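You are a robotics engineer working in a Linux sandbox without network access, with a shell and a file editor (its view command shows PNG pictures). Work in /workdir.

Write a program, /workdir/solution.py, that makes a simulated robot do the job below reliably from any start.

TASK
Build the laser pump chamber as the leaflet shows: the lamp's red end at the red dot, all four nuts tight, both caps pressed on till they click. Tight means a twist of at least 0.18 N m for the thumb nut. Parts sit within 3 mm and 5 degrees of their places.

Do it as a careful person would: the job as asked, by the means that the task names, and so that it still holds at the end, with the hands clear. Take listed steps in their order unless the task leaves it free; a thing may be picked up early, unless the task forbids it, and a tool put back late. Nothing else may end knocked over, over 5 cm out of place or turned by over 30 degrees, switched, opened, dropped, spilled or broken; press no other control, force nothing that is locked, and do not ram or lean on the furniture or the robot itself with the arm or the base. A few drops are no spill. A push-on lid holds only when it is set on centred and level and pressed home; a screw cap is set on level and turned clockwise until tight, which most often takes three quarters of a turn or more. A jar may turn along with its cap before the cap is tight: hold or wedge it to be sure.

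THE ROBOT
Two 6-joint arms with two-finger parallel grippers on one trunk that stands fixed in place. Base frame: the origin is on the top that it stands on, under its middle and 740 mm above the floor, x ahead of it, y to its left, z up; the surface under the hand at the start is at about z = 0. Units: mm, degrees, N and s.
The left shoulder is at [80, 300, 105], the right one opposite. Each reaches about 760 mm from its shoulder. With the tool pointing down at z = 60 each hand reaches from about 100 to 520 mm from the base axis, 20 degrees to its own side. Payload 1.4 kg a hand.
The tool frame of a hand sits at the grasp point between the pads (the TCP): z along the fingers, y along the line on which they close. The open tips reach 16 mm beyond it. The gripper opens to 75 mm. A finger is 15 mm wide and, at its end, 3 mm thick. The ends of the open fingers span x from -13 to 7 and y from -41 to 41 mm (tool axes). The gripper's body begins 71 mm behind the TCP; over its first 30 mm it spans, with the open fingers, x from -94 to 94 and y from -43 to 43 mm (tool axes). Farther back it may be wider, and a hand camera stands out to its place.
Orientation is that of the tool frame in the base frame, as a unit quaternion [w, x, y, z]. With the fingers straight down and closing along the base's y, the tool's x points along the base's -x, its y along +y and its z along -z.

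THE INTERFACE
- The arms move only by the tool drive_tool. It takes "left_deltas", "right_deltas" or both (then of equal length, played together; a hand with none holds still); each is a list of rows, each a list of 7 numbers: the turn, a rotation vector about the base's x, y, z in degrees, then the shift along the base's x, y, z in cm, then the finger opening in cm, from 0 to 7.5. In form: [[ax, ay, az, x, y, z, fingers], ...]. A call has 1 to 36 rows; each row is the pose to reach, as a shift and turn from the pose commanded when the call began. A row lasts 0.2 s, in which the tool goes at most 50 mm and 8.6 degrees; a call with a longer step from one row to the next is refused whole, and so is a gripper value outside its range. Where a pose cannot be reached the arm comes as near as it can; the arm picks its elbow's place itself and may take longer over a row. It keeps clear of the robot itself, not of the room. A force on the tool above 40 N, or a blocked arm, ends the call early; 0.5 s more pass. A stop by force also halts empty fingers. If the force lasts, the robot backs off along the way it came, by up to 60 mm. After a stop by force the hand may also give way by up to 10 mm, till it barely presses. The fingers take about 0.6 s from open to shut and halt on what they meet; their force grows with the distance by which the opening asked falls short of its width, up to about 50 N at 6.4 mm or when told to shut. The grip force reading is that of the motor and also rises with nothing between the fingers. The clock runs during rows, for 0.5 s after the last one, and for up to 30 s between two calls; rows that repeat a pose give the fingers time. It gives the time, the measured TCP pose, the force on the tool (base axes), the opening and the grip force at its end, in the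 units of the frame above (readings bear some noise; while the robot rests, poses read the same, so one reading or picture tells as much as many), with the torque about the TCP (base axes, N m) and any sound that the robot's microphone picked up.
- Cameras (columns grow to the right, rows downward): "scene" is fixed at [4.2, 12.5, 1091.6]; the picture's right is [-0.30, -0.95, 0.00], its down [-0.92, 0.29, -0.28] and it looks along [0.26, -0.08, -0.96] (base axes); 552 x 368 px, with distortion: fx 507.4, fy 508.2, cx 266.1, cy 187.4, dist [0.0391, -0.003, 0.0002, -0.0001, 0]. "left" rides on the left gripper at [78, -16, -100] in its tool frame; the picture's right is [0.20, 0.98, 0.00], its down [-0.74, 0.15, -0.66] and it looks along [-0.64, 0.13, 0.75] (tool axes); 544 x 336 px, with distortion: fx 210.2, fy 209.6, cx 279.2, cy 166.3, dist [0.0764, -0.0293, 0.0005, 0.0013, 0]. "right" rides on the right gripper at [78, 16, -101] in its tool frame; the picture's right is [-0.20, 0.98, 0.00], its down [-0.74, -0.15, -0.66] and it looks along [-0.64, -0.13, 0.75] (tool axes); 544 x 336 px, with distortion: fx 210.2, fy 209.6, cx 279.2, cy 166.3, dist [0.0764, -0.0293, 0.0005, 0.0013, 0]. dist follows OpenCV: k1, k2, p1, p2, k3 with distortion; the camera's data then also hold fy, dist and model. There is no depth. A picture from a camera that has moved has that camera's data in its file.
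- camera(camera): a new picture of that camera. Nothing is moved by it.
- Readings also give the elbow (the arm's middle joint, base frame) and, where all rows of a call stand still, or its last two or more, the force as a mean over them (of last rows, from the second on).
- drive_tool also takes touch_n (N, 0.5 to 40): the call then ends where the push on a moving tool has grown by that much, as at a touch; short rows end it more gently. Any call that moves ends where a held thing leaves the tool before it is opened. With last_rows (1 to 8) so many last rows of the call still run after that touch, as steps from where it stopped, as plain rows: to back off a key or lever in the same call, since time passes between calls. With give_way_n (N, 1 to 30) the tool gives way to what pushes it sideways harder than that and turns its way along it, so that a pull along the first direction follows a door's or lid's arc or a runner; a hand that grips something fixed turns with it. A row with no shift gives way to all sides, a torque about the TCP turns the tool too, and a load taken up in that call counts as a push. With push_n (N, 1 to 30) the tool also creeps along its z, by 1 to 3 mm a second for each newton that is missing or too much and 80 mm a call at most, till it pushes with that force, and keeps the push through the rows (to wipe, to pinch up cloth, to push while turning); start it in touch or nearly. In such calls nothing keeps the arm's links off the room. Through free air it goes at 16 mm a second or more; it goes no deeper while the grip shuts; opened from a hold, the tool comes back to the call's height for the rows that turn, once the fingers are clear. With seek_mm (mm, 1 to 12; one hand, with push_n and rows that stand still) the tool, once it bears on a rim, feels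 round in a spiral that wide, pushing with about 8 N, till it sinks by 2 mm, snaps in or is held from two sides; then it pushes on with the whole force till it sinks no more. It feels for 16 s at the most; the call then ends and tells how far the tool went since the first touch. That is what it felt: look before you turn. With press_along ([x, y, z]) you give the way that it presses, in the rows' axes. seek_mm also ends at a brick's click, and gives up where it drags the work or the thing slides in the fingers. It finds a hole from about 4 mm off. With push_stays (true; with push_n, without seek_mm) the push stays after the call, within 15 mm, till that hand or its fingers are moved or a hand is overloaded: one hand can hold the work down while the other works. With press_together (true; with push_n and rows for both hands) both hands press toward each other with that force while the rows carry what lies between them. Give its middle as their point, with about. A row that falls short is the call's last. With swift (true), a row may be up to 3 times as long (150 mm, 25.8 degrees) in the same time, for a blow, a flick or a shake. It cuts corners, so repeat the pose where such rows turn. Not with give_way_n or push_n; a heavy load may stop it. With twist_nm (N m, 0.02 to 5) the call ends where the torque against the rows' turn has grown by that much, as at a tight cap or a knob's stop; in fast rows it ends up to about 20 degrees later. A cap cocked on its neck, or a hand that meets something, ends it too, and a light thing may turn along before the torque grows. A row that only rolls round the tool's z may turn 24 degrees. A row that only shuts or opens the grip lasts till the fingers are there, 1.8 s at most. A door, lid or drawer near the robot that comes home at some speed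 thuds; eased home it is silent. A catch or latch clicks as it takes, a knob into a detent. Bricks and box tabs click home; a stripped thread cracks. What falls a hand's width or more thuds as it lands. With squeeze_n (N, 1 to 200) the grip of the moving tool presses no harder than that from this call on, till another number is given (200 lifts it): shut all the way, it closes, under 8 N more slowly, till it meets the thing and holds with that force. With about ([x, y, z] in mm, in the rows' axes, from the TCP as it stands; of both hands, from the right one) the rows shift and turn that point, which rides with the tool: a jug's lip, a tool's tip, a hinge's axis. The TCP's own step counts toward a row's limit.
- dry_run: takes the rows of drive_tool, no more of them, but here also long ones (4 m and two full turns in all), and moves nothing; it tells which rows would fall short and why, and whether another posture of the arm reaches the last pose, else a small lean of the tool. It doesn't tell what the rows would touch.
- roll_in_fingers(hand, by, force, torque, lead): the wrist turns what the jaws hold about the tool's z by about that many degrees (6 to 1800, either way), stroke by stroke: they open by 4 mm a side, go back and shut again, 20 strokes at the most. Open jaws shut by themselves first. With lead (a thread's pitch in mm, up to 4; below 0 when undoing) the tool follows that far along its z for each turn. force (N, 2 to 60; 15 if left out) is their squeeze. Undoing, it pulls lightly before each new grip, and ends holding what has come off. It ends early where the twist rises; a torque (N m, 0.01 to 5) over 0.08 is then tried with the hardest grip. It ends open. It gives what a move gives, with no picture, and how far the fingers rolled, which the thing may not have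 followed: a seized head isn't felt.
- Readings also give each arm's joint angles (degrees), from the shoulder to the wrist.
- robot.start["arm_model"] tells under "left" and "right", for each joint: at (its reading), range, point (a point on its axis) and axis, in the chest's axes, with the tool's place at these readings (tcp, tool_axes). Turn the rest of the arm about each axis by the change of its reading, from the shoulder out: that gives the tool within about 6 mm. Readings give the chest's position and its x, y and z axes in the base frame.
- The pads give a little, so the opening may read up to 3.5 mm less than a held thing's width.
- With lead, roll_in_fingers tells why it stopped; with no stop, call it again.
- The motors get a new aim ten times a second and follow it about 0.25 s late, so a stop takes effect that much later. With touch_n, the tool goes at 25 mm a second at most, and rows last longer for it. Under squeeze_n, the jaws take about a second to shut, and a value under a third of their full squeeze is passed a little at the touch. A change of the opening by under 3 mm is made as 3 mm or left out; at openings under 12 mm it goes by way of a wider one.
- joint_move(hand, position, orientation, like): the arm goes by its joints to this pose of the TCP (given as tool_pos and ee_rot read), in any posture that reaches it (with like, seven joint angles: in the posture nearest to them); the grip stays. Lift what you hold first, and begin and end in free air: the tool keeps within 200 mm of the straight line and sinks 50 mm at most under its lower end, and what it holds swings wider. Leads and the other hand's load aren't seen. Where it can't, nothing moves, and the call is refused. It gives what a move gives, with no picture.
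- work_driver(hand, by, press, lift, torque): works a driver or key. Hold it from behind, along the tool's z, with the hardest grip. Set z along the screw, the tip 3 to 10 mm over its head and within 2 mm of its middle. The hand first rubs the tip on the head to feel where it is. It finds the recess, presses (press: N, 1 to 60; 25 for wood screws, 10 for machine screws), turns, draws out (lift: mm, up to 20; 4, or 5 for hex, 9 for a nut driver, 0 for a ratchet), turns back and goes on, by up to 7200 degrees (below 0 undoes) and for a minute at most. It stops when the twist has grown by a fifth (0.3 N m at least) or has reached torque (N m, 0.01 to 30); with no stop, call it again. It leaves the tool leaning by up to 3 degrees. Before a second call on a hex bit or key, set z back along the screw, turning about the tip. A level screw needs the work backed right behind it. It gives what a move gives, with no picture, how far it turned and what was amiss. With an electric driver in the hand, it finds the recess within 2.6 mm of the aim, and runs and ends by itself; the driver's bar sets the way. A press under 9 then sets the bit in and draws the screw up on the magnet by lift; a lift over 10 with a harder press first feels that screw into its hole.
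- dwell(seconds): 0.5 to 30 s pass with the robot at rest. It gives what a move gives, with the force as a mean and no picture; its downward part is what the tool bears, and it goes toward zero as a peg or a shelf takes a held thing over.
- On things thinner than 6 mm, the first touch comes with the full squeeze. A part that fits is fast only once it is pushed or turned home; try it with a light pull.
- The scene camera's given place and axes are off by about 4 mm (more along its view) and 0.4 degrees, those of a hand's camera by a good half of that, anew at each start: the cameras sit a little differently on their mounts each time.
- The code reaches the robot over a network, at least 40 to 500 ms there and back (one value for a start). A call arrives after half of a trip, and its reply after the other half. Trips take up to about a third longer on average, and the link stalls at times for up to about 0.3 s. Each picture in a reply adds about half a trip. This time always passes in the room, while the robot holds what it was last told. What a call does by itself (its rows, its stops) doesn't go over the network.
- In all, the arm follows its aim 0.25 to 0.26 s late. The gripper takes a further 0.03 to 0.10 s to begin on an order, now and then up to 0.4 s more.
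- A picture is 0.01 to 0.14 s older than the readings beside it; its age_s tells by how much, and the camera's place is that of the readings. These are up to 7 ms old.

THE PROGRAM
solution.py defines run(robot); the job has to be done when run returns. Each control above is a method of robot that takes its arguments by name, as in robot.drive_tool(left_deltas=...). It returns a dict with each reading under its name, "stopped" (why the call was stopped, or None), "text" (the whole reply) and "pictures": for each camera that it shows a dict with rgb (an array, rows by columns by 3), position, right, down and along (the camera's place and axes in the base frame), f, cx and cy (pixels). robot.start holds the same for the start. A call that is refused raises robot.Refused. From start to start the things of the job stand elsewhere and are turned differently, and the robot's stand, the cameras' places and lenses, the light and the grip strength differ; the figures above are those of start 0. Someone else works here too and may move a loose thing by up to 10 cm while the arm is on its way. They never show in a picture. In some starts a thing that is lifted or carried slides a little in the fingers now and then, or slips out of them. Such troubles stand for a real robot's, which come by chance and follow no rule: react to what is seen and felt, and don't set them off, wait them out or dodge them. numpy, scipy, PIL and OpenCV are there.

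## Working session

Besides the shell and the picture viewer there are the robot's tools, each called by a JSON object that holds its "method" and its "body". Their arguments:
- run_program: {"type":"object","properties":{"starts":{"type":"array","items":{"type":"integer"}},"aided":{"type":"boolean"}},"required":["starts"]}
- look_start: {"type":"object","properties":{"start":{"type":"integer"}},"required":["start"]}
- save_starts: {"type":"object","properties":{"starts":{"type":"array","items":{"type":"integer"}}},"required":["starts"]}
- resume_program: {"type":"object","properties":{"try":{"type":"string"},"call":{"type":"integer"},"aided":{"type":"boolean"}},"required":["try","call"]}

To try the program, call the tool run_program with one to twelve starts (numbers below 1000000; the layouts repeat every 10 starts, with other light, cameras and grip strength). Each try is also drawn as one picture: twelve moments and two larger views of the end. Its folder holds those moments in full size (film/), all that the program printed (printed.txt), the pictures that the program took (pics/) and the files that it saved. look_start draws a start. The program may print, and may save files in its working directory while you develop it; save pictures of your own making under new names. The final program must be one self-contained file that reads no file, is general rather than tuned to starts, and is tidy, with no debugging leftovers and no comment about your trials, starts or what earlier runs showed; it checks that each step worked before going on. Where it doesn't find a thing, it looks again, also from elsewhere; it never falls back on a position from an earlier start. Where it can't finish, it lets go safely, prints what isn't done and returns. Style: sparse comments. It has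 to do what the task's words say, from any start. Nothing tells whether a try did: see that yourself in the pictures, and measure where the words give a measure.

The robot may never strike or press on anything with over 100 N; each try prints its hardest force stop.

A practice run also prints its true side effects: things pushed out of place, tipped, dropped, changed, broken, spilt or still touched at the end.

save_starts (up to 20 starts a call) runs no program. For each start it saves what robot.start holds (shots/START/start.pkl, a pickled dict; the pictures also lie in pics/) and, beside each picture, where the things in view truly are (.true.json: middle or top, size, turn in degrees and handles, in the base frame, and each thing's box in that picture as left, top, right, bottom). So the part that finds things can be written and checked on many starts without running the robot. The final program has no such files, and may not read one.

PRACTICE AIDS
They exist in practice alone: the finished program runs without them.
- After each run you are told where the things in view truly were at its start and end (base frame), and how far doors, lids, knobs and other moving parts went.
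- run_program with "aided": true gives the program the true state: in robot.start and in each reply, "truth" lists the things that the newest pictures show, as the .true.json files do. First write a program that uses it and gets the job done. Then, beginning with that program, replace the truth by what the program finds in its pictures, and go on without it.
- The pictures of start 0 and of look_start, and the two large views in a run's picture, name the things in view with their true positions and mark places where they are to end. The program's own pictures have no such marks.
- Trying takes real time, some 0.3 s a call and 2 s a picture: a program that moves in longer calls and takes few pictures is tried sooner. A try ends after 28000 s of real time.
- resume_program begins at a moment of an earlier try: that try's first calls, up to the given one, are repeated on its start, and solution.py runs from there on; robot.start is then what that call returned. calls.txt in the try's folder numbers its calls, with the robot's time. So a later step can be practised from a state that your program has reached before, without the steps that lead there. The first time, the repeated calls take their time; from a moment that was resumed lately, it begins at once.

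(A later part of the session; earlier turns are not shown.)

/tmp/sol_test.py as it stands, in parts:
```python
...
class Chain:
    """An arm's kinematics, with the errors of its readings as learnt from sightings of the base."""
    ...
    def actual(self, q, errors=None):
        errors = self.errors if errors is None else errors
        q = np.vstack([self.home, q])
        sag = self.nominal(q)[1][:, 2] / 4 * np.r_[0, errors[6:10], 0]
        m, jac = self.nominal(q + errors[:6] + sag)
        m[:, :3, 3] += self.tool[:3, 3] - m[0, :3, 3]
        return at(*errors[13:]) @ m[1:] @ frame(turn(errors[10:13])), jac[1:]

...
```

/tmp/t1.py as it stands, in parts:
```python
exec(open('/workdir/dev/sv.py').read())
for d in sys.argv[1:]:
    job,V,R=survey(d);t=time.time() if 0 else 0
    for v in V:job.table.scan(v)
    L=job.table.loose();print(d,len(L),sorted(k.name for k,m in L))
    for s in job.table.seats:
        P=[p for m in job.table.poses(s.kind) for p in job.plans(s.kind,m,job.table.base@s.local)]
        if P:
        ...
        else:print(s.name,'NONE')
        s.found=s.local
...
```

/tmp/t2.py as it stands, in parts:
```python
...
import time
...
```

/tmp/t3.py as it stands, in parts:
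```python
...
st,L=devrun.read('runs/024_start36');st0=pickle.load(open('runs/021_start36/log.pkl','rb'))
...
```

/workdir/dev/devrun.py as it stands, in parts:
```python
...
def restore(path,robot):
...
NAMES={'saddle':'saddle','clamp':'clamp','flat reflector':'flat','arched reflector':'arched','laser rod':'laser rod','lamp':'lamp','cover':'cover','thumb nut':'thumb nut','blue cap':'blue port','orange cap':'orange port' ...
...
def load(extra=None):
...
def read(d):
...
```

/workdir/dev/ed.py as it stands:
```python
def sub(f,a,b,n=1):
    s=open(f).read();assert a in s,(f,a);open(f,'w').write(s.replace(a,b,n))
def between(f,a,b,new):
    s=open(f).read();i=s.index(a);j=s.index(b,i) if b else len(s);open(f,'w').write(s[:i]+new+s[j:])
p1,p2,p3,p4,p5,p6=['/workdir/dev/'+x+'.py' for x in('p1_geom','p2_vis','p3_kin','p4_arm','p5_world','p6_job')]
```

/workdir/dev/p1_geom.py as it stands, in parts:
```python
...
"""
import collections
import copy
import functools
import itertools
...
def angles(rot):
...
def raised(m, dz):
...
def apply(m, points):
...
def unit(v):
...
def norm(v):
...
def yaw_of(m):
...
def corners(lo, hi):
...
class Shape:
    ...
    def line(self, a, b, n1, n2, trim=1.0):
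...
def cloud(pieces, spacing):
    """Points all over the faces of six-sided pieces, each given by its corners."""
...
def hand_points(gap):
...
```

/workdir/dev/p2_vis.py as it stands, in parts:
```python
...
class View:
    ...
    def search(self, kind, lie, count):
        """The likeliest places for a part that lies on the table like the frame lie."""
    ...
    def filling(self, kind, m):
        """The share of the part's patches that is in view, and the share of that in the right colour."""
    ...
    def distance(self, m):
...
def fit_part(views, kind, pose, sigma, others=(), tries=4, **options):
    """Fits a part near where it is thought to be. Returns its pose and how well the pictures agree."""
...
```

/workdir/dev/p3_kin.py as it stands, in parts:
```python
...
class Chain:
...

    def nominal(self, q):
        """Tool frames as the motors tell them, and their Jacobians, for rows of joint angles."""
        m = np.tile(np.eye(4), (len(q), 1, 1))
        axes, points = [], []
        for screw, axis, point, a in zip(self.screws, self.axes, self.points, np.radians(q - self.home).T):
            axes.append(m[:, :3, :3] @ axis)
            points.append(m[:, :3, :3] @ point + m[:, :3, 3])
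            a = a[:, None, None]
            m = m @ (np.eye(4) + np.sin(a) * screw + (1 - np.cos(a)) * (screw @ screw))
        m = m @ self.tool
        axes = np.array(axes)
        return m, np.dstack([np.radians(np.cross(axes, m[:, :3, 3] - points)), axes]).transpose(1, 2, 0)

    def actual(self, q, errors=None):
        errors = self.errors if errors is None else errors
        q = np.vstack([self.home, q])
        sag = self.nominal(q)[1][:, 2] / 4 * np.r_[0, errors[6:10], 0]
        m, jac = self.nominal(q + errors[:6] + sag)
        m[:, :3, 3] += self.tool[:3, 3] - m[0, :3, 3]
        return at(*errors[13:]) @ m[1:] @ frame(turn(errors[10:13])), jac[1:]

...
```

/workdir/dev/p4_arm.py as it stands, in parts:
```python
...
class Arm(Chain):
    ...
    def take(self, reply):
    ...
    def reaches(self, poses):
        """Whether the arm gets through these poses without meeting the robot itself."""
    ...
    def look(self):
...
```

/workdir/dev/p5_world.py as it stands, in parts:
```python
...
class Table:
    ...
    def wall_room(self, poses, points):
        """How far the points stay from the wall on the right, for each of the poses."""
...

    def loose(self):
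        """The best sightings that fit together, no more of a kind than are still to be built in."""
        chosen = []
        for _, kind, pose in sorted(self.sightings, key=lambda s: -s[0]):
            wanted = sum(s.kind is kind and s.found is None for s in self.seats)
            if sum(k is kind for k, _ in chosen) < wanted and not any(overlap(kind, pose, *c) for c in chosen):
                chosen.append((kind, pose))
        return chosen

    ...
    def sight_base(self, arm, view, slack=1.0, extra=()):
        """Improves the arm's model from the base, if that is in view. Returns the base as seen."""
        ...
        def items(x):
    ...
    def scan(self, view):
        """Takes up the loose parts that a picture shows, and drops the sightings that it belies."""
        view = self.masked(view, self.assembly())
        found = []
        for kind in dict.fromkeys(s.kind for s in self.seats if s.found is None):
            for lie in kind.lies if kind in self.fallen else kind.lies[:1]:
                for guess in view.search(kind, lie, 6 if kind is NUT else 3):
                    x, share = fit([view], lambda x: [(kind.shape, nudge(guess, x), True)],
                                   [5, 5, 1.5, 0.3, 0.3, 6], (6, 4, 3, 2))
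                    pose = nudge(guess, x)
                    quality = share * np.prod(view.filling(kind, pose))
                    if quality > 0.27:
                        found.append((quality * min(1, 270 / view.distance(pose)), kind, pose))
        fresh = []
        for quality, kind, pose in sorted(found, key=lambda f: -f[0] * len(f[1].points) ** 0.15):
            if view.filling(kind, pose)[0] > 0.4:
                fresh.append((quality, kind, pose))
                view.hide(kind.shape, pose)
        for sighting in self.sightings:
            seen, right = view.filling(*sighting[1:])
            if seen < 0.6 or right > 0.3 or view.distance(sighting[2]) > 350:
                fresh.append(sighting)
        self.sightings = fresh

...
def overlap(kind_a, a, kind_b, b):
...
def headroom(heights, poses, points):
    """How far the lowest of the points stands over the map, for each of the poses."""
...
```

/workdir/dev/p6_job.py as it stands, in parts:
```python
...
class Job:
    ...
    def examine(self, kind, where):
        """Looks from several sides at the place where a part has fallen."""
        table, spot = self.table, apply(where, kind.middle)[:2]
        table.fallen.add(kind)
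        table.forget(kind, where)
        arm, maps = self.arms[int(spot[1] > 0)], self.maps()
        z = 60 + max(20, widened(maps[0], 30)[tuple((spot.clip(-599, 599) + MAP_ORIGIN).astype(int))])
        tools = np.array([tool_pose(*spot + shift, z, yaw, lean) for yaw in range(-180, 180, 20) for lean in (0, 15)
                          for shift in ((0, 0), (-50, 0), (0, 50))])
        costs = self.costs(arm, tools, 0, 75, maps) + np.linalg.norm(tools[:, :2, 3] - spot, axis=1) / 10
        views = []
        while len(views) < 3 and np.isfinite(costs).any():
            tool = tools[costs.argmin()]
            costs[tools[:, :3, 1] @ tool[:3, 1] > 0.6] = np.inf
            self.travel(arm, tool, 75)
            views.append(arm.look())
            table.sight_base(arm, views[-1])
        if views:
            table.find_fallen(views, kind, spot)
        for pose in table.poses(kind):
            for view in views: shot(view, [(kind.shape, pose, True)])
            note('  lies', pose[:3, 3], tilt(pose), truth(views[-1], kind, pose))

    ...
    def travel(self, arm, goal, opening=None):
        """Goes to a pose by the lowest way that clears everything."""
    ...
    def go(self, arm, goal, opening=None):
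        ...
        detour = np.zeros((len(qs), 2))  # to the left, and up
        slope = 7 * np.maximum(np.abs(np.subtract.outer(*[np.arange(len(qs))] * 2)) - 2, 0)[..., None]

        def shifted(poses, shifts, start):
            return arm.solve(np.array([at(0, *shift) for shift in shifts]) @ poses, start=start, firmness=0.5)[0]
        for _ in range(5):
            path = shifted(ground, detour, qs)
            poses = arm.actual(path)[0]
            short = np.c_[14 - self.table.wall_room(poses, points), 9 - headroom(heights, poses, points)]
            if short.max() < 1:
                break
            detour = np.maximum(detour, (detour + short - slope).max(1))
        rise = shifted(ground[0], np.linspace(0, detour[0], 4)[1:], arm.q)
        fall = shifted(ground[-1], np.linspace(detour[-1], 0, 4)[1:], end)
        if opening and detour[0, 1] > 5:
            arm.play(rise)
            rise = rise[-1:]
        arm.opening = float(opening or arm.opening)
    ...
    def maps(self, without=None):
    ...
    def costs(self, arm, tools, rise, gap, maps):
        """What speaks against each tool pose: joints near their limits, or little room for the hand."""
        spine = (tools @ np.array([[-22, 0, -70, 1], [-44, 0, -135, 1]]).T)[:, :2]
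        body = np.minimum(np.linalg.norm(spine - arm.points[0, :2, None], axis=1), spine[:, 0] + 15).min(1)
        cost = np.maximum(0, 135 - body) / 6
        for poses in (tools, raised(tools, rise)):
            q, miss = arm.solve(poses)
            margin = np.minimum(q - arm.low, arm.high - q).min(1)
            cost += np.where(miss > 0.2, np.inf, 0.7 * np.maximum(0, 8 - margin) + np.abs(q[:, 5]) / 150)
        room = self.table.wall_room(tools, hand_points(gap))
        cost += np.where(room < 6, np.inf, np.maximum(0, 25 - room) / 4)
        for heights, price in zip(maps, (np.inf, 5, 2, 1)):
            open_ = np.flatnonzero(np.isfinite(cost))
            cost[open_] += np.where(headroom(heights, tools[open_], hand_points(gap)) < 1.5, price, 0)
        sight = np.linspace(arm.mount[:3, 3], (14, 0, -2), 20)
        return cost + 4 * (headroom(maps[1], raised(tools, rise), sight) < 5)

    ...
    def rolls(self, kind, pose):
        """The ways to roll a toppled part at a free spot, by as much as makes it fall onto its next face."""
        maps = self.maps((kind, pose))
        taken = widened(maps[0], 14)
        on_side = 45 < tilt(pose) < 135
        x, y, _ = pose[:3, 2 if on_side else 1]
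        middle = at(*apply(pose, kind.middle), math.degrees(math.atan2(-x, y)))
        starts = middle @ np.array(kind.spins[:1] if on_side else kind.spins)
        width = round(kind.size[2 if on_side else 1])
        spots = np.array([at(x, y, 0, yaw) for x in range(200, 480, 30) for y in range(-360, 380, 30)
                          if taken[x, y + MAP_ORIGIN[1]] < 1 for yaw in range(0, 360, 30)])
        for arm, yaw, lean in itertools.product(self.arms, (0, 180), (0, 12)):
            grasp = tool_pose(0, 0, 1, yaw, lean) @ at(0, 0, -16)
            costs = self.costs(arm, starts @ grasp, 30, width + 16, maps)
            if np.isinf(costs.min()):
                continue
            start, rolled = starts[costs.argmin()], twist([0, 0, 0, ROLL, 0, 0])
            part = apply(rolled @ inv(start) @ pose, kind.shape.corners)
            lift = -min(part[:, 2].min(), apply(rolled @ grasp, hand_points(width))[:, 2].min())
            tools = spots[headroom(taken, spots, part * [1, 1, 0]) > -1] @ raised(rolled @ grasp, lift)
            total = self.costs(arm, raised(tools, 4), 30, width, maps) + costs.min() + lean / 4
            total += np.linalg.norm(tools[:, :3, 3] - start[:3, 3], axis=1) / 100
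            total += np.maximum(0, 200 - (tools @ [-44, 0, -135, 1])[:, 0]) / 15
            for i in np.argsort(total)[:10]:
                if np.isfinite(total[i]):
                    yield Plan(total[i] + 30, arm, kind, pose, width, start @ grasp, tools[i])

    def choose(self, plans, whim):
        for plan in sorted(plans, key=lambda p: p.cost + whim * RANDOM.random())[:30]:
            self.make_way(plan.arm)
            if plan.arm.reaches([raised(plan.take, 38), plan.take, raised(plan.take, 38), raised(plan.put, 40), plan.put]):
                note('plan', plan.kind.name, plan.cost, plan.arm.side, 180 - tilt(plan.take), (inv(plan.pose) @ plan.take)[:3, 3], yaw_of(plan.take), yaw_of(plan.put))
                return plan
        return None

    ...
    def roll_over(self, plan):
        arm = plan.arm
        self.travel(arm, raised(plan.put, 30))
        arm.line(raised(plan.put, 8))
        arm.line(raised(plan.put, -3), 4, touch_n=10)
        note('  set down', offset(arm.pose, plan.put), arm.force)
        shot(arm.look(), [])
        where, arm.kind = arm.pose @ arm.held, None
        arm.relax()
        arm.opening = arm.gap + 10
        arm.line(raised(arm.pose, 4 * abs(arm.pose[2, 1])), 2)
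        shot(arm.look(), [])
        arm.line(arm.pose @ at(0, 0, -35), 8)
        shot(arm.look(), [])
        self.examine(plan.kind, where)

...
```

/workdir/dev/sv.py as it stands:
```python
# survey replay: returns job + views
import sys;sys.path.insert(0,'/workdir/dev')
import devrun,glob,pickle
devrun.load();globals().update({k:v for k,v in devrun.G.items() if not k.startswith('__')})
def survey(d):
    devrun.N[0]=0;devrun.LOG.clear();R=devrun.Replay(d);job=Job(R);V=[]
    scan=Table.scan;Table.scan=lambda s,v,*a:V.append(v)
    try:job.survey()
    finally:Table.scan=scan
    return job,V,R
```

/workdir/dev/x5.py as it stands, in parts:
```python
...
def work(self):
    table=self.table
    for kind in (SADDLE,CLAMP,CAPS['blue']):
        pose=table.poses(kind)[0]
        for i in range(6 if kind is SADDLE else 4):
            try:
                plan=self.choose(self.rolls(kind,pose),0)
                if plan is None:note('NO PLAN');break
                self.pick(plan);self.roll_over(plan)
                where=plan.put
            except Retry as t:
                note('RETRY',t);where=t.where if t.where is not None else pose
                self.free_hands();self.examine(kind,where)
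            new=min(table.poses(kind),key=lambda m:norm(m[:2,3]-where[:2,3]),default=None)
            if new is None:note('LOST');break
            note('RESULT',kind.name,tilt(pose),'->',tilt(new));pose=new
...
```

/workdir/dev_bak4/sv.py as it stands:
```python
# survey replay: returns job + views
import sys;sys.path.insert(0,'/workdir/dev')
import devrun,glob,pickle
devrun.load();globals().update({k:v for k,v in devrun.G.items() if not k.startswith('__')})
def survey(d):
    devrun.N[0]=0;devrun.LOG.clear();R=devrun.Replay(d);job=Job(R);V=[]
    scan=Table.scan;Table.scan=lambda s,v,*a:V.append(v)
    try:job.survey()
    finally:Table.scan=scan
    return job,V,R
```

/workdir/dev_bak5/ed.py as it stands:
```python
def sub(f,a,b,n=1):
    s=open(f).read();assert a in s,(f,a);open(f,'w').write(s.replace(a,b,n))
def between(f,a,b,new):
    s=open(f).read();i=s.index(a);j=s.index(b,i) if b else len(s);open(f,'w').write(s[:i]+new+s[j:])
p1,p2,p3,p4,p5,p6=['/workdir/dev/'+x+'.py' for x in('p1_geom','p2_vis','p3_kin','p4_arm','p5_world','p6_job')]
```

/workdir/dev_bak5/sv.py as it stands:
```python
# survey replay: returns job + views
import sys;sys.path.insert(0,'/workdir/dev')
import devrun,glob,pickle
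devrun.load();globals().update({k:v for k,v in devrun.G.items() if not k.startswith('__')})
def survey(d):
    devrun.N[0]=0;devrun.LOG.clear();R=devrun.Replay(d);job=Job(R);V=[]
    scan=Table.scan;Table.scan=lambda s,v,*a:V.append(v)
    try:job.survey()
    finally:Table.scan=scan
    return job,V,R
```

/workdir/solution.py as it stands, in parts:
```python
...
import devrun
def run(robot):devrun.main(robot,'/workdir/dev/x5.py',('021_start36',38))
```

View /workdir/runs/024_start36/film.png

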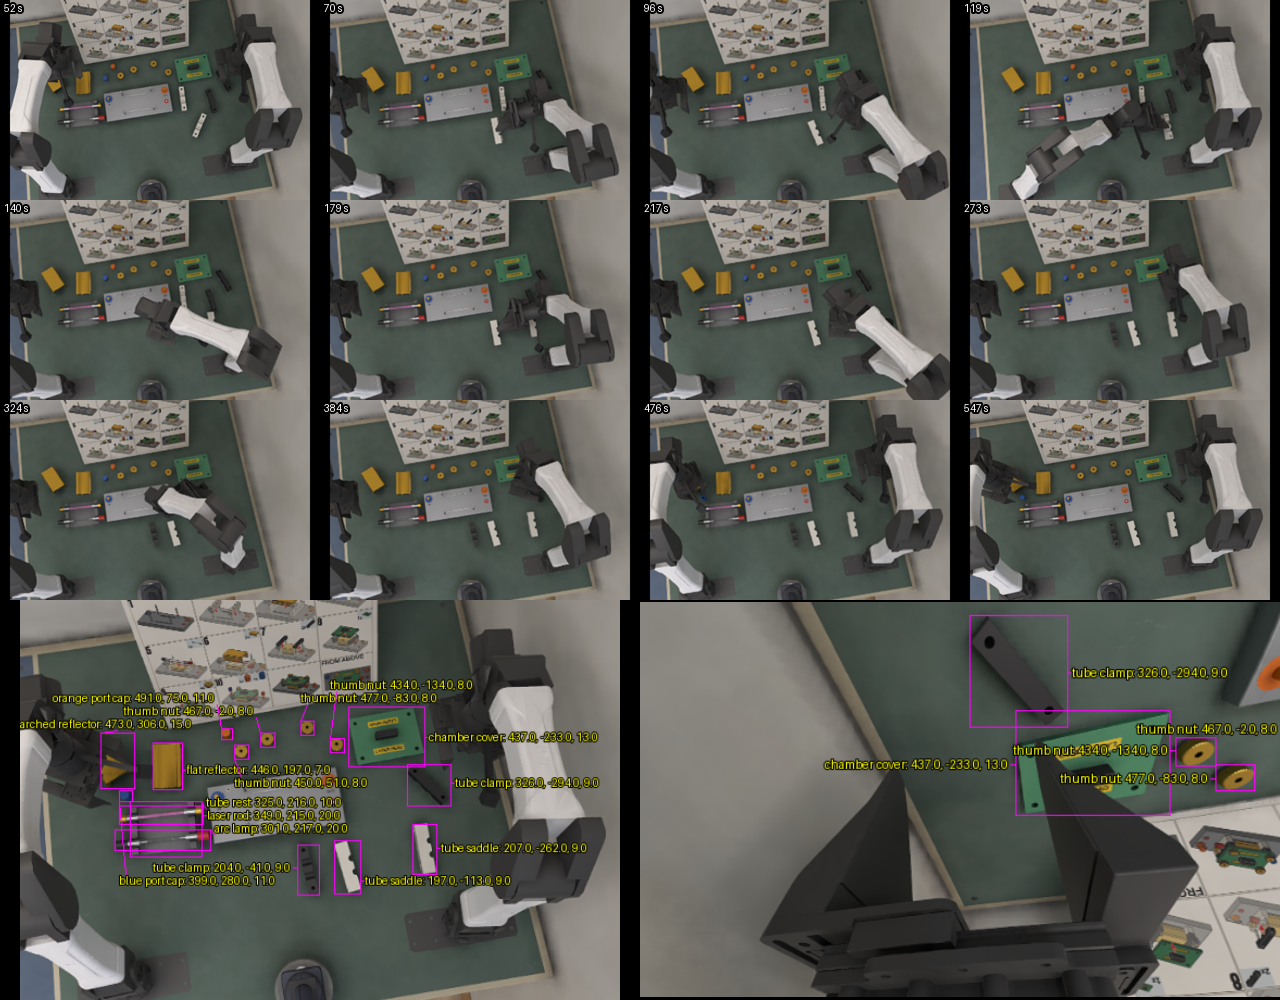

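```bash
cd /workdir && cat > /tmp/e6.py <<'EOF'
exec(open('/workdir/dev/ed.py').read())
between(p3,"    def nominal(self, q):","    def actual(",'''    def links(self, q):
        """How each link has moved from its home, for rows of joint angles."""
        moves = [np.tile(np.eye(4), (len(q), 1, 1))]
        for screw, a in zip(self.screws, np.radians(q - self.home).T[..., None, None]):
            moves.append(moves[-1] @ (np.eye(4) + np.sin(a) * screw + (1 - np.cos(a)) * (screw @ screw)))
        return np.array(moves)

    def nominal(self, q):
        """Tool frames as the motors tell them, and their Jacobians."""
        links = self.links(q)
        axes = np.einsum('jnab,jb->jna', links[:6, :, :3, :3], self.axes)
        points = np.einsum('jnab,jb->jna', links[:6, :, :3, :3], self.points) + links[:6, :, :3, 3]
        m = links[6] @ self.tool
        return m, np.dstack([np.radians(np.cross(axes, m[:, :3, 3] - points)), axes]).transpose(1, 2, 0)

    def wrist_room(self, heights, q):
        ball = 48 * unit(cloud([corners((-1, -1, -1), (1, 1, 1))], 0.3))
        return np.min([headroom(heights, link, point + ball) for link, point in zip(self.links(q)[3:], self.points[3:])], 0)

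''')
between(p6,"        spine = (tools @","        for poses in (tools, raised",'''        hull = hand_points(gap)[ConvexHull(hand_points(gap)).vertices]
        spots = tools[:, :2, :3] @ hull.T + tools[:, :2, 3:]
        body = np.minimum(np.linalg.norm(spots - arm.points[0, :2, None], axis=1), spots[:, 0]).min(1)
        cost = np.maximum(0, 85 - body) / 4
''')
sub(p6,"            margin = np.minimum(q - arm.low, arm.high - q).min(1)\n","            margin = np.minimum(q - arm.low, arm.high - q).min(1)\n            cost += np.where(arm.wrist_room(maps[2], q) < 0, np.inf, 0)\n")
sub(p6,"            short = np.c_[14 - self.table.wall_room(poses, points), 9 - headroom(heights, poses, points)]\n",
"            room = np.minimum(headroom(heights, poses, points), arm.wrist_room(heights, path))\n            short = np.c_[14 - self.table.wall_room(poses, points), 9 - room]\n")
sub(p6,"            total = self.costs(arm, raised(tools, 4), 30, width, maps) + costs.min() + lean / 4\n",
"            total = sum(self.costs(arm, raised(tools, 4) @ at(0, 0, -back), 30, width, maps) for back in (0, 35))\n            total += costs.min() + lean / 4 + np.abs(tools[:, 1, 3] - 300 * arm.sign) / 100\n")
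sub(p6,"            total += np.maximum(0, 200 - (tools @ [-44, 0, -135, 1])[:, 0]) / 15\n","")
sub(p6,"            if plan.arm.reaches([raised(plan.take, 38), plan.take, raised(plan.take, 38), raised(plan.put, 40), plan.put]):",
"            over = raised(plan.take, 38)\n            if plan.arm.reaches([over, plan.take, over, raised(plan.put, 40), plan.put, plan.put @ at(0, 0, -40)]):")
sub(p6,'''            self.travel(arm, tool, 75)
            views.append(arm.look())
            table.sight_base(arm, views[-1])
''','''            with contextlib.suppress(Retry):
                self.travel(arm, tool, 75)
                views.append(arm.look())
                table.sight_base(arm, views[-1])
''')
sub(p1,"import collections\n","import collections\nimport contextlib\n")
sub(p6,"arm.line(raised(plan.put, -3), 4, touch_n=10)","arm.line(raised(plan.put, -7), 4, touch_n=10)")
sub('/workdir/dev/x5.py',"(SADDLE,CLAMP,CAPS['blue'])","(SADDLE,CLAMP)")
EOF
python3 /tmp/e6.py;cat >> /tmp/t3.py <<'EOF'
for i in (52,57,91,113,118,179):
    n,k,r=L[i-39];ch=Chain(st0,'right');q=np.array(r['right_joint angles'])[ch.joints];T=ch.nominal(q[None])[0][0]
    P=apply(T,hand_points(40));print(i,np.linalg.norm(P[:,:2]-ch.points[0,:2],axis=1).min())
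EOF
python3 /tmp/t3.py | tail -6; OMP_NUM_THREADS=1 python3 /tmp/t2.py runs/021_start36 runs/021_start32;OMP_NUM_THREADS=1 python3 /tmp/t1.py runs/021_start32
```

```text
52 45.74379989526307
57 36.69331897672683
91 46.14735268694431
113 44.48469757710486
118 36.19637235318167
179 37.25544079406272
runs/021_start36 15
saddle 0 40 44.8 right [ 212. -213.   29.] [ 0.  0. -1.] [200. 345.  21.] [ 0.   0.9 -0.4] 64 2.6
saddle 90 40 44.0 right [ 216. -201.   26.] [ 0.2 -0.1 -1. ] [ 205. -165.   23.] [-0.3  0.9 -0.4] 26 2.6
saddle 180 40 44.8 right [ 212. -213.   29.] [ 0.  0. -1.] [200. 345.  21.] [ 0.   0.9 -0.4] 116 2.6
clamp 0 40 46.0 right [ 367. -345.   26.] [ 0.  0. -1.] [200. 345.  21.] [ 0.   0.9 -0.4] 64 2.6
clamp 90 20 55.8 right [ 366. -355.   26.] [ 0.2  0.1 -1. ] [225. 345.  23.] [ 0.3  0.9 -0.4] 26 1.4
clamp 180 40 46.0 right [ 367. -345.   26.] [ 0.  0. -1.] [200. 345.  21.] [ 0.   0.9 -0.4] 116 2.6
thumb nut 0 40 33.4 left [453.  49.  24.] [ 0.  0. -1.] [402. 283.  21.] [ 0.4 -0.8 -0.4] 64 4.0
thumb nut 90 10 37.2 left [450.  42.  30.] [ 0.2  0.  -1. ] [370. 341.  23.] [ 0.6 -0.7 -0.4] 26 1.1
thumb nut 180 40 33.4 left [453.  49.  24.] [ 0.  0. -1.] [402. 283.  22.] [ 0.4 -0.8 -0.4] 116 4.1
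blue cap 0 40 32.2 left [455. 108.  28.] [ 0.  0. -1.] [402. 283.  21.] [ 0.4 -0.8 -0.4] 64 4.6
blue cap 90 20 32.6 left [455.  97.  26.] [ 0.  0. -1.] [402. 283.  21.] [ 0.4 -0.8 -0.4] 26 2.5
blue cap 180 40 32.2 left [455. 108.  28.] [ 0.  0. -1.] [402. 283.  21.] [ 0.4 -0.8 -0.4] 116 4.0
runs/021_start32 14
saddle 0 40 32.2 right [ 297. -219.   29.] [ 0.  0. -1.] [ 290. -225.   21.] [ 0.   0.9 -0.4] 64 2.8
saddle 90 20 32.5 right [ 298. -207.   26.] [ 0.  0. -1.] [ 290. -225.   22.] [ 0.   0.9 -0.4] 26 1.5
saddle 180 40 32.2 right [ 297. -219.   29.] [ 0.  0. -1.] [ 290. -225.   21.] [ 0.   0.9 -0.4] 116 3.0
clamp 0 40 43.2 right [ 426. -228.   26.] [ 0.  0. -1.] [462. 257.  21.] [ 0.4  0.8 -0.4] 64 2.9
clamp 90 20 44.4 right [ 429. -219.   26.] [ 0.  0. -1.] [230. 315.  21.] [ 0.   0.9 -0.4] 26 1.5
clamp 180 40 43.2 right [ 426. -228.   26.] [ 0.  0. -1.] [462. 257.  21.] [ 0.4  0.8 -0.4] 116 2.9
thumb nut 0 40 42.4 right [ 496. -158.   24.] [ 0.  0. -1.] [440. 255.  21.] [ 0.   0.9 -0.4] 64 4.5
thumb nut 90 10 45.4 right [ 493. -165.   30.] [ 0.2  0.  -1. ] [465. 255.  23.] [ 0.3  0.9 -0.4] 26 1.2
thumb nut 180 40 42.4 right [ 496. -158.   24.] [ 0.  0. -1.] [440. 255.  22.] [ 0.   0.9 -0.4] 116 4.3
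blue cap 0 40 32.2 left [354. 143.  28.] [ 0.  0. -1.] [432. 313.  21.] [ 0.4 -0.8 -0.4] 64 4.4
blue cap 90 20 32.6 left [354. 132.  26.] [ 0.  0. -1.] [432. 313.  21.] [ 0.4 -0.8 -0.4] 26 2.3
blue cap 180 40 32.2 left [354. 143.  28.] [ 0.  0. -1.] [432. 313.  21.] [ 0.4 -0.8 -0.4] 116 4.5
runs/021_start32 14 ['arched reflector', 'blue cap', 'clamp', 'clamp', 'cover', 'flat reflector', 'lamp', 'laser rod', 'orange cap', 'saddle', 'thumb nut', 'thumb nut', 'thumb nut', 'thumb nut']
right saddle 38 2.1 right 0 -3 0
left saddle NONE
flat reflector 26 4.9 left 10 -2 -90
laser rod 37 4.6 right 0 82 90
lamp 40 3.9 right 0 81 90
arched reflector 16 3.9 left 10 7 -90
right clamp 28 2.8 right 0 8 0
left clamp 11 7.1 right 20 -18 0
cover 14 2.3 right 0 3 0
far right thumb nut 35 2.8 right 0 45 90
near left thumb nut 29 3.9 right 5 15 105
far left thumb nut 19 6.3 right 10 75 105
near right thumb nut 12 6.3 right 8 -75 135
blue cap 14 4.2 left 0 -30 0
orange cap 2 6.7 right 25 60 45
[[ 539.  -266.5    0. ]
 [ 539.   169.5    0. ]]
```

```bash
cd /workdir && python3 - <<'EOF'
exec(open('/workdir/dev/ed.py').read())
between(p6,"        hull = hand_points(gap)[Convex","        for poses in (tools, raised",'''        spots = (tools @ np.array([[-22, 0, -70, 1], [-44, 0, -135, 1], [90, 0, -95, 1]]).T)[:, :2]
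        body = np.minimum(np.linalg.norm(spots - arm.points[0, :2, None], axis=1), spots[:, 0] + 15)
        cost = np.maximum(0, [135, 135, 90] - body).max(1) / 6
''')
EOF
grep "world\|search\|Trouble" runs/021_start32/notes.txt | cut -c1-700; python3 - <<'EOF'
import pickle
st=pickle.load(open('/workdir/runs/021_start32/log.pkl','rb'))
print([(t['name'],t['centre'],t['yaw']) for t in st['truth'] if 'saddle' in t['name'] or 'clamp' in t['name']])
EOF
OMP_NUM_THREADS=1 python3 /tmp/t2.py runs/021_start36 | head -7
```

```text
#38 world [334.8 -48.6 20.2] [539.0 -266.5 0.0 539.0 169.5 0.0] [('orange cap', [501.0, 59.0, -0.0], 0), ('thumb nut', [496.0, -158.0, 0.0], 0), ('thumb nut', [464.0, -47.0, -0.0], 0), ('thumb nut', [453.0, -108.0, 0.0], 0), ('thumb nut', [455.0, 16.0, -0.0], 0), ('flat reflector', [456.0, 124.0, 1.0], 88), ('saddle', [297.0, -219.0, -0.0], 177), ('blue cap', [354.0, 142.0, -0.0], 0), ('clamp', [426.0, -228.0, -1.0], 162), ('cover', [465.0, -336.0, -1.0], 3), ('clamp', [344.0, -344.0, -0.0], 8), ('arched reflector', [351.0, 285.0, -1.0], 97), ('laser rod', [228.0, 98.0, 17.0], 172), ('lamp', [183.0, 107.0, 19.0], -9)]
#65 search right [385.0 -280.0 118.0] 0
#67 search right [225.0 -260.0 140.0] 1
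#139 PRINT Trouble with the lamp: the lamp is not where it was.
#142 search left [225.0 130.0 135.0] 0
#144 search left [220.0 60.0 125.0] 1
[('tube saddle', [297.0, -221.0, 12.0], -92.0), ('tube clamp', [425.0, -228.0, 9.0], -107.0), ('tube saddle', [264.0, -285.0, 12.0], -90.0), ('tube clamp', [344.0, -345.0, 9.0], -82.0)]
runs/021_start36 15
saddle 0 40 36.9 right [ 212. -213.   29.] [ 0.  0. -1.] [ 200. -135.   21.] [ 0.   0.9 -0.4] 64 2.6
saddle 90 40 36.4 right [ 219. -203.   26.] [ 0.  0. -1.] [ 217. -172.   22.] [ 0.8 -0.4 -0.4] 26 2.8
saddle 180 40 36.9 right [ 212. -213.   29.] [ 0.  0. -1.] [ 200. -135.   21.] [ 0.   0.9 -0.4] 116 2.7
clamp 0 40 42.8 right [ 367. -345.   26.] [ 0.  0. -1.] [222. 167.  21.] [ 0.4  0.8 -0.4] 64 2.6
clamp 90 20 46.0 right [ 369. -354.   26.] [ 0.  0. -1.] [222. 167.  21.] [ 0.4  0.8 -0.4] 26 1.5
clamp 180 40 42.8 right [ 367. -345.   26.] [ 0.  0. -1.] [222. 167.  21.] [ 0.4  0.8 -0.4] 116 2.9
```

```bash
cd /workdir && cat > /tmp/t4.py <<'EOF'
exec(open('/workdir/dev/sv.py').read())
job,V,R=survey('runs/021_start32')
for i,v in enumerate(V):
    job.table.scan(v)
    S=[(round(q,2),m[:3,3].round().tolist()) for q,k,m in job.table.sightings if k is SADDLE]
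    m=at(264,-285,0,0)
    print(i,S,np.round(v.filling(SADDLE,m),2),round(v.distance(m)))
    if i in(0,6,7):
        for g in v.search(SADDLE,SADDLE.lies[0],3):
            p,s=fit_part([v],SADDLE,g,[5,5,1.5,.3,.3,6],(),1);print('   ',g[:3,3],round(yaw_of(g)),p[:3,3].round(),round(s,2))
cv2.imwrite('v/a.png',np.hstack([V[i].image[::-1,::-1,::-1] for i in(6,7)]))
EOF
OMP_NUM_THREADS=1 python3 /tmp/t4.py | cut -c1-200
```

```text
0 [(np.float64(0.67), [297.0, -221.0, -1.0])] [0.18 0.63] 323
    [563. -77.   0.] 48 [568. -79.   0.] 0.28
    [323.  22.   0.] 90 [323.  21.  -0.] 0.1
    [ 296. -221.    0.] 174 [ 297. -221.   -1.] 0.93
1 [(np.float64(0.67), [297.0, -221.0, -1.0])] [1.   0.43] 370
2 [(np.float64(0.67), [297.0, -221.0, -1.0])] [0. 0.] 253
3 [(np.float64(0.67), [297.0, -221.0, -1.0])] [0. 0.] 301
4 [(np.float64(0.67), [297.0, -221.0, -1.0])] [0. 0.] 300
5 [(np.float64(0.67), [297.0, -221.0, -1.0])] [0. 0.] 230
6 [(np.float64(0.67), [297.0, -221.0, -1.0])] [0. 0.] 218
    [557. -59.   0.] 54 [557. -59.   0.] 0.2
    [533. -65.   0.] 90 [534. -66.  -0.] 0.27
    [533. -44.   0.] 90 [534. -44.   0.] 0.25
7 [(np.float64(0.71), [297.0, -219.0, -0.0]), (np.float64(0.67), [297.0, -221.0, -1.0])] [1.   0.61] 269
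    [ 296. -218.    0.] 174 [ 297. -219.   -0.] 0.84
    [ 278. -218.    0.] 174 [ 281. -218.   -0.] 0.39
    [ 314. -221.    0.] 174 [ 310. -220.    0.] 0.5
8 [(np.float64(0.71), [297.0, -219.0, -0.0]), (np.float64(0.67), [297.0, -221.0, -1.0])] [1.   0.47] 308
9 [(np.float64(0.71), [297.0, -219.0, -0.0]), (np.float64(0.67), [297.0, -221.0, -1.0])] [0. 0.] 382
10 [(np.float64(0.71), [297.0, -219.0, -0.0]), (np.float64(0.67), [297.0, -221.0, -1.0])] [0. 0.] 336
11 [(np.float64(0.71), [297.0, -219.0, -0.0]), (np.float64(0.67), [297.0, -221.0, -1.0])] [0.62 0.58] 491
12 [(np.float64(0.71), [297.0, -219.0, -0.0]), (np.float64(0.67), [297.0, -221.0, -1.0])] [0.99 0.46] 393
13 [(np.float64(0.71), [297.0, -219.0, -0.0]), (np.float64(0.67), [297.0, -221.0, -1.0])] [0. 0.] 417
14 [(np.float64(0.71), [297.0, -219.0, -0.0]), (np.float64(0.67), [297.0, -221.0, -1.0])] [0. 0.] 532
15 [(np.float64(0.71), [297.0, -219.0, -0.0]), (np.float64(0.67), [297.0, -221.0, -1.0])] [0. 0.] 591
16 [(np.float64(0.71), [297.0, -219.0, -0.0]), (np.float64(0.67), [297.0, -221.0, -1.0])] [0. 0.] 593
17 [(np.float64(0.71), [297.0, -219.0, -0.0]), (np.float64(0.67), [297.0, -221.0, -1.0])] [0. 0.] 478[ WARN:0@8.987] global loadsave.cpp:1063 imwrite_ Unsupported depth image for selected encoder is fallbacked to CV_8U.
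```

View /workdir/v/a.png

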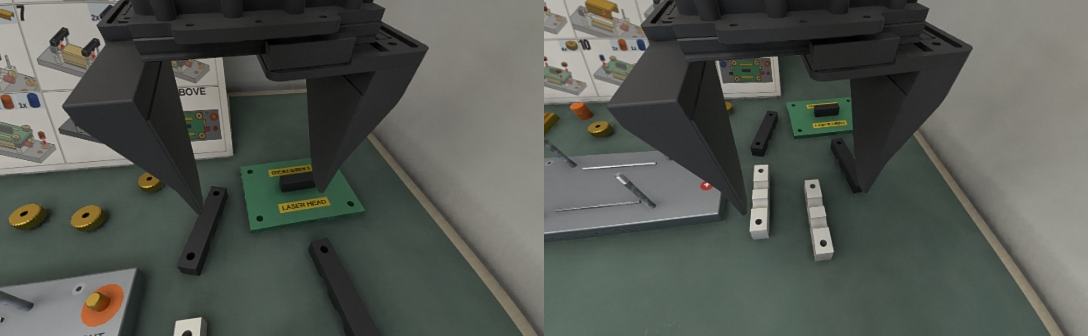

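```bash
cd /workdir && python3 - <<'EOF'
exec(open('/workdir/dev/ed.py').read())
sub(p5,"        for kind in dict.fromkeys(s.kind for s in self.seats if s.found is None):\n","        for kind, count in self.wanted().items():\n")
sub(p5,"view.search(kind, lie, 6 if kind is NUT else 3)","view.search(kind, lie, 3 if count == 1 else 8)")
sub(p5,'''        chosen = []
        for _, kind, pose in sorted(self.sightings, key=lambda s: -s[0]):
            wanted = sum(s.kind is kind and s.found is None for s in self.seats)
            if sum(k is kind for k, _ in chosen) < wanted and not any(overlap(kind, pose, *c) for c in chosen):
                chosen.append((kind, pose))
''','''        chosen, wanted = [], self.wanted()
        for _, kind, pose in sorted(self.sightings, key=lambda s: -s[0]):
            if wanted[kind] and not any(overlap(kind, pose, *other) for other in chosen):
                chosen.append((kind, pose))
                wanted[kind] -= 1
''')
sub(p5,"    def loose(self):","    def wanted(self):\n        return collections.Counter(seat.kind for seat in self.seats if seat.found is None)\n\n    def loose(self):")
EOF
cat > /tmp/t5.py <<'EOF'
exec(open('/workdir/dev/sv.py').read())
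import time
for d in sys.argv[1:]:
    job,V,R=survey(d);t=time.time()
    for v in V:job.table.scan(v)
    L=job.table.loose();T=R.start.get('truth',[])
    bad=[]
    for k,m in L:
        c=apply(m,k.middle);tt=[t for t in T if devrun.NAMES[k.name] in t['name']]
        e=min([norm(c-t['centre']) for t in tt],default=-1)
        if e>7 or e<0:bad.append((k.name,c.round().tolist(),round(e)))
    print(d,len(L),'minq',round(min(max(q for q,kk,mm in job.table.sightings if mm is m) for k,m in L),2),bad,round(time.time()-t),flush=True)
EOF
(OMP_NUM_THREADS=1 python3 /tmp/t5.py runs/021_start3[1-6] > /tmp/o1 2>&1 & OMP_NUM_THREADS=1 python3 /tmp/t5.py runs/021_start3[7-9] runs/021_start4* runs/020* >/tmp/o2 2>&1; wait); cat /tmp/o1 /tmp/o2
```

```text
Traceback (most recent call last):
  File "/tmp/t5.py", line 12, in <module>
    print(d,len(L),'minq',round(min(max(q for q,kk,mm in job.table.sightings if mm is m) for k,m in L),2),bad,round(time.time()-t),flush=True)
    ~~~~~^^^^^^^^^^^^^^^^^^^^^^^^^^^^^^^^^^^^^^^^^^^^^^^^^^^^^^^^^^^^^^^^^^^^^^^^^^^^^^^^^^^^^^^^^^^^^^^^^^^^^^^^^^^^^^^^^^^^^^^^^^^^^^^^^^^^^
TypeError: <lambda>() got an unexpected keyword argument 'flush'
Traceback (most recent call last):
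  File "/tmp/t5.py", line 12, in <module>
    print(d,len(L),'minq',round(min(max(q for q,kk,mm in job.table.sightings if mm is m) for k,m in L),2),bad,round(time.time()-t),flush=True)
    ~~~~~^^^^^^^^^^^^^^^^^^^^^^^^^^^^^^^^^^^^^^^^^^^^^^^^^^^^^^^^^^^^^^^^^^^^^^^^^^^^^^^^^^^^^^^^^^^^^^^^^^^^^^^^^^^^^^^^^^^^^^^^^^^^^^^^^^^^^
TypeError: <lambda>() got an unexpected keyword argument 'flush'
```

{"method": "resume_program", "body": {"try": "021_start36", "call": 38, "aided": true}}

```text
start 36: the program ran to its end; ended at 373 s after 196 calls; force stops 0; side effects: none; picture: runs/025_start36/film.png
truly, at the start (base frame, mm): tube saddle middle [320.0, -170.0, 12.0], turned -93.0 degrees; tube clamp middle [295.0, -278.0, 9.0], turned -85.0 degrees; tube saddle middle [210.0, -212.0, 12.0], turned -124.0 degrees; tube clamp middle [367.0, -342.0, 9.0], turned -71.0 degrees; flat reflector middle [446.0, 197.0, 7.0], turned -6.0 degrees; arched reflector middle [473.0, 306.0, 15.0], turned 25.0 degrees; laser rod middle [349.0, 215.0, 20.0], turned -93.0 degrees; arc lamp middle [301.0, 217.0, 20.0], turned -93.0 degrees; chamber cover middle [437.0, -233.0, 13.0], turned -89.0 degrees; thumb nut middle [450.0, 51.0, 8.0], turned -85.0 degrees; thumb nut middle [467.0, -2.0, 8.0], turned -56.0 degrees; thumb nut middle [477.0, -83.0, 8.0], turned -68.0 degrees; thumb nut middle [434.0, -134.0, 8.0], turned -99.0 degrees; blue port cap middle [449.0, 110.0, 11.0], turned -83.0 degrees; orange port cap middle [491.0, 75.0, 11.0], turned -79.0 degrees; tube rest middle [325.0, 216.0, 10.0], turned -93.0 degrees
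truly, at the end (base frame, mm): tube saddle middle [344.0, -151.0, 12.0], turned -87.0 degrees; tube clamp middle [295.0, -279.0, 9.0], turned -83.0 degrees; tube saddle middle [218.0, 153.0, 12.0], turned -150.0 degrees; tube clamp middle [257.0, -382.0, 9.0], turned -96.0 degrees; flat reflector middle [446.0, 197.0, 7.0], turned -6.0 degrees; arched reflector middle [473.0, 306.0, 15.0], turned 25.0 degrees; laser rod middle [349.0, 215.0, 20.0], turned -93.0 degrees; arc lamp middle [301.0, 217.0, 20.0], turned -93.0 degrees; chamber cover middle [437.0, -233.0, 13.0], turned -89.0 degrees; thumb nut middle [450.0, 51.0, 8.0], turned -85.0 degrees; thumb nut middle [467.0, -2.0, 8.0], turned -56.0 degrees; thumb nut middle [477.0, -83.0, 8.0], turned -68.0 degrees; thumb nut middle [434.0, -134.0, 8.0], turned -99.0 degrees; blue port cap middle [449.0, 110.0, 11.0], turned -83.0 degrees; orange port cap middle [491.0, 75.0, 11.0], turned -79.0 degrees; tube rest middle [325.0, 216.0, 10.0], turned -93.0 degrees
```

```bash
cd /workdir && grep -v "refit\|base 0\|hold\|gripped\|  loose\|fallen" runs/025_start36/notes.txt | cut -c1-170 | head -70
```

```text
#41 plan saddle 37.16 right 0.00 [-0.0 -0.0 29.0] -34.79 -0.00
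#53   set down [-7.5 -4.9 -8.0 -4.3 4.4 -2.1] [-1.8 -0.8 9.5]
#66   lies [211.9 -74.0 0.5] 0.56 Terr[2.9 0.9 0.5]y-86t0
#66   lies [321.3 -170.7 0.0] 0.32 Terr[-11.7 -11.6 0.0]y-88t0
#66 RESULT saddle 0.11 -> 0.56
#67 plan saddle 36.33 right 0.00 [-0.0 0.2 29.0] 3.29 -0.00
#79   set down [-7.2 -3.5 -2.9 -3.0 4.5 -1.3] [-1.2 0.5 6.8]
#92   lies [206.6 -69.9 1.2] 0.60 Terr[2.7 1.0 1.2]y-90t0
#92   lies [321.3 -170.7 0.0] 0.32 Terr[-22.7 -19.6 0.0]y-87t0
#92 RESULT saddle 0.56 -> 0.60
#94 plan saddle 36.41 left 0.00 [-0.1 0.1 29.0] -0.84 60.00
#105 lagging [1.3 2.4 -4.7 -0.3 -0.2 0.1] [0.9 0.4 0.3]
#108   set down [-0.2 -0.8 6.6 -0.1 0.3 0.3] [-0.3 -0.1 0.3]
#121   lies [349.4 354.7 5.9] 89.62 Terr[10.2 -2.0 -3.1]y-31t90
#121   lies [321.3 -170.7 0.0] 0.32 Terr[-22.7 -19.6 0.0]y-87t0
#121 RESULT saddle 0.60 -> 89.62
#124 plan saddle 41.85 left 0.00 [-0.1 17.0 12.1] 58.34 -60.00
#136   set down [-2.2 -0.7 1.8 -0.9 0.7 0.5] [-0.1 0.5 1.7]
#141 EVENT None None True
#149   lies [222.3 149.8 -0.8] 0.26 Terr[5.3 -0.2 -0.8]y-149t0
#149   lies [321.3 -170.7 0.0] 0.32 Terr[-22.7 -19.6 0.0]y-87t0
#149 RESULT saddle 89.62 -> 0.26
#150 plan saddle 33.60 left 0.00 [-0.1 -0.0 29.0] -60.02 60.00
#162   set down [-1.2 -0.1 4.3 0.4 1.3 0.2] [0.3 0.4 1.5]
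#175   lies [357.3 350.6 8.4] 89.62 Terr[7.0 -0.3 -0.5]y-30t90
#175   lies [321.3 -170.7 0.0] 0.32 Terr[-22.7 -19.6 0.0]y-87t0
#175 RESULT saddle 0.26 -> 89.62
#178 plan saddle 41.26 left 0.00 [-0.1 17.0 12.1] 59.03 -60.00
#191   set down [-1.0 -0.7 0.2 -0.6 0.5 0.6] [-0.6 0.6 2.1]
#196 EVENT None None True
#204   lies [223.7 153.2 -0.8] 0.33 Terr[5.6 0.2 -0.8]y-150t0
#204   lies [321.3 -170.7 0.0] 0.32 Terr[-22.7 -19.6 0.0]y-87t0
#204 RESULT saddle 89.62 -> 0.33
#208 plan clamp 38.49 right 12.00 [-3.3 -0.1 25.6] 18.45 -0.00
#221   set down [-0.8 3.1 -4.0 2.2 -1.7 -0.9] [-2.4 0.1 4.5]
#234   lies [254.5 -383.3 -2.8] 0.79 Terr[-2.5 -1.2 -2.8]y-96t0
#234   lies [295.3 -279.2 -1.9] 0.08 Terr[0.3 -0.2 -1.9]y-83t0
#234 RESULT clamp 0.18 -> 0.79
#234 NO PLAN
#234 cpu 35.31
```

```bash
cd /workdir && sed -i 's/,flush=True//' /tmp/t5.py; cat > /tmp/t6.py <<'EOF'
exec(open('/workdir/dev/sv.py').read())
st,L=devrun.read('runs/025_start36')
job=devrun.restore('runs/021_start36/state_38.pkl',None)
arm=job.arms[0]
for i in list(range(50,58))+list(range(76,84)):
    n,k,r=L[i-39]
    if n=='drive_tool':
        arm.take(r);T=arm.pose
        P=apply(inv(T),apply(at(321,-170,0,-3) if i<60 else at(333,-159,0,2),corners((-46,-9,24),(-46,9,24))[[0,2]]))
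        print(i,T[:3,3].round(),T[:3,2].round(2),T[:3,0].round(2),arm.force,P.round().tolist())
    else:print(i,[(t['centre'],t['tilt']) for t in r.get('truth',[]) if 'saddle' in t['name']])
EOF
python3 /tmp/t6.py | cut -c1-220; (OMP_NUM_THREADS=1 python3 /tmp/t5.py runs/021_start3[1-6] > /tmp/o1 2>&1 & OMP_NUM_THREADS=1 python3 /tmp/t5.py runs/021_start3[7-9] runs/021_start4* runs/020* >/tmp/o2 2>&1; wait); cat /tmp/o1 /tmp/o2
```

```text
50 [([320.0, -170.0, 12.0], 0), ([210.0, -212.0, 38.0], 0)]
51 [ 204. -107.   49.] [ 0.    0.89 -0.45] [-1.  0.  0.] [ 2.7 -0.1 -0.1] [[-71.0, -53.0, -51.0], [-72.0, -45.0, -35.0]]
52 [ 205. -105.   31.] [-0.01  0.9  -0.43] [-1.   -0.01 -0.01] [-1.   0.1  2.7] [[-69.0, -37.0, -62.0], [-70.0, -29.0, -46.0]]
53 [ 211. -100.   28.] [-0.01  0.93 -0.37] [-1.   -0.04 -0.07] [-1.8 -0.8  9.5] [[-60.0, -37.0, -70.0], [-62.0, -31.0, -53.0]]
54 [([331.0, -159.0, 12.0], 0), ([207.0, -89.0, 25.0], 69)]
55 [ 210. -101.   29.] [-0.02  0.93 -0.37] [-1.   -0.05 -0.08] [-0.2  0.1  1. ] [[-60.0, -38.0, -70.0], [-62.0, -31.0, -53.0]]
56 [ 210. -100.   34.] [-0.03  0.94 -0.35] [-1.   -0.06 -0.08] [ 1.4 -1.1  0.7] [[-59.0, -42.0, -71.0], [-61.0, -35.0, -54.0]]
57 [([333.0, -157.0, 12.0], 0), ([209.0, -75.0, 12.0], 0)]
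76 [([333.0, -159.0, 12.0], 0), ([206.0, -74.0, 38.0], 1)]
77 [ 203. -106.   52.] [ 0.02  0.89 -0.45] [-1.    0.02 -0.  ] [-0.1  0.9  0. ] [[-86.0, -54.0, -42.0], [-85.0, -45.0, -26.0]]
78 [ 200. -105.   29.] [ 0.    0.9  -0.44] [-1.   -0.   -0.01] [ 0.8  0.5 -0.2] [[-87.0, -33.0, -55.0], [-86.0, -25.0, -39.0]]
79 [ 208. -102.   24.] [ 0.02  0.92 -0.39] [-1.   -0.02 -0.09] [-1.2  0.5  6.8] [[-77.0, -34.0, -61.0], [-77.0, -27.0, -45.0]]
80 [([342.0, -152.0, 12.0], 0), ([205.0, -91.0, 20.0], 67)]
81 [ 208. -101.   25.] [ 0.01  0.92 -0.38] [-1.   -0.03 -0.09] [ 0.7 -0.1  1.6] [[-77.0, -35.0, -62.0], [-77.0, -28.0, -45.0]]
82 [ 206. -101.   29.] [ 0.01  0.93 -0.37] [-1.   -0.03 -0.09] [ 1.2  0.6 -1.2] [[-78.0, -38.0, -61.0], [-78.0, -32.0, -45.0]]
83 [([344.0, -151.0, 12.0], 0), ([204.0, -71.0, 12.0], 0)]
runs/021_start31 15 minq 0.48 [] 8
runs/021_start32 15 minq 0.34 [] 7
runs/021_start34 15 minq 0.45 [] 8
runs/021_start35 15 minq 0.39 [] 8
runs/021_start36 15 minq 0.52 [('arched reflector', [480.0, 302.0, 15.0], 8)] 9
runs/021_start37 15 minq 0.39 [] 8
runs/021_start38 15 minq 0.28 [('orange cap', [450.0, 109.0, 10.0], 9), ('arched reflector', [472.0, 323.0, 15.0], 12), ('thumb nut', [503.0, 2.0, 8.0], 8), ('flat reflector', [459.0, 200.0, 4.0], 10), ('laser rod', [351.0, 273.0, 19.0], 13), ('lamp', [305.0, 281.0, 19.0], 13)] 7
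runs/021_start39 14 minq 0.29 [] 8
runs/021_start40 15 minq 0.54 [('arched reflector', [452.0, 342.0, 17.0], 12), ('orange cap', [451.0, 132.0, 11.0], 8), ('flat reflector', [451.0, 207.0, 8.0], 10), ('laser rod', [340.0, 274.0, 20.0], 9), ('lamp', [297.0, 292.0, 20.0], 12)] 8
runs/021_start43 14 minq 0.52 [] 9
runs/020_start20 15 minq 0.49 [('arched reflector', [450.0, 346.0, 18.0], 9), ('laser rod', [338.0, 278.0, 18.0], 10), ('lamp', [294.0, 292.0, 20.0], 9)] 8
runs/020_start21 15 minq 0.49 [] 8
runs/020_start23 14 minq 0.33 [] 8
```

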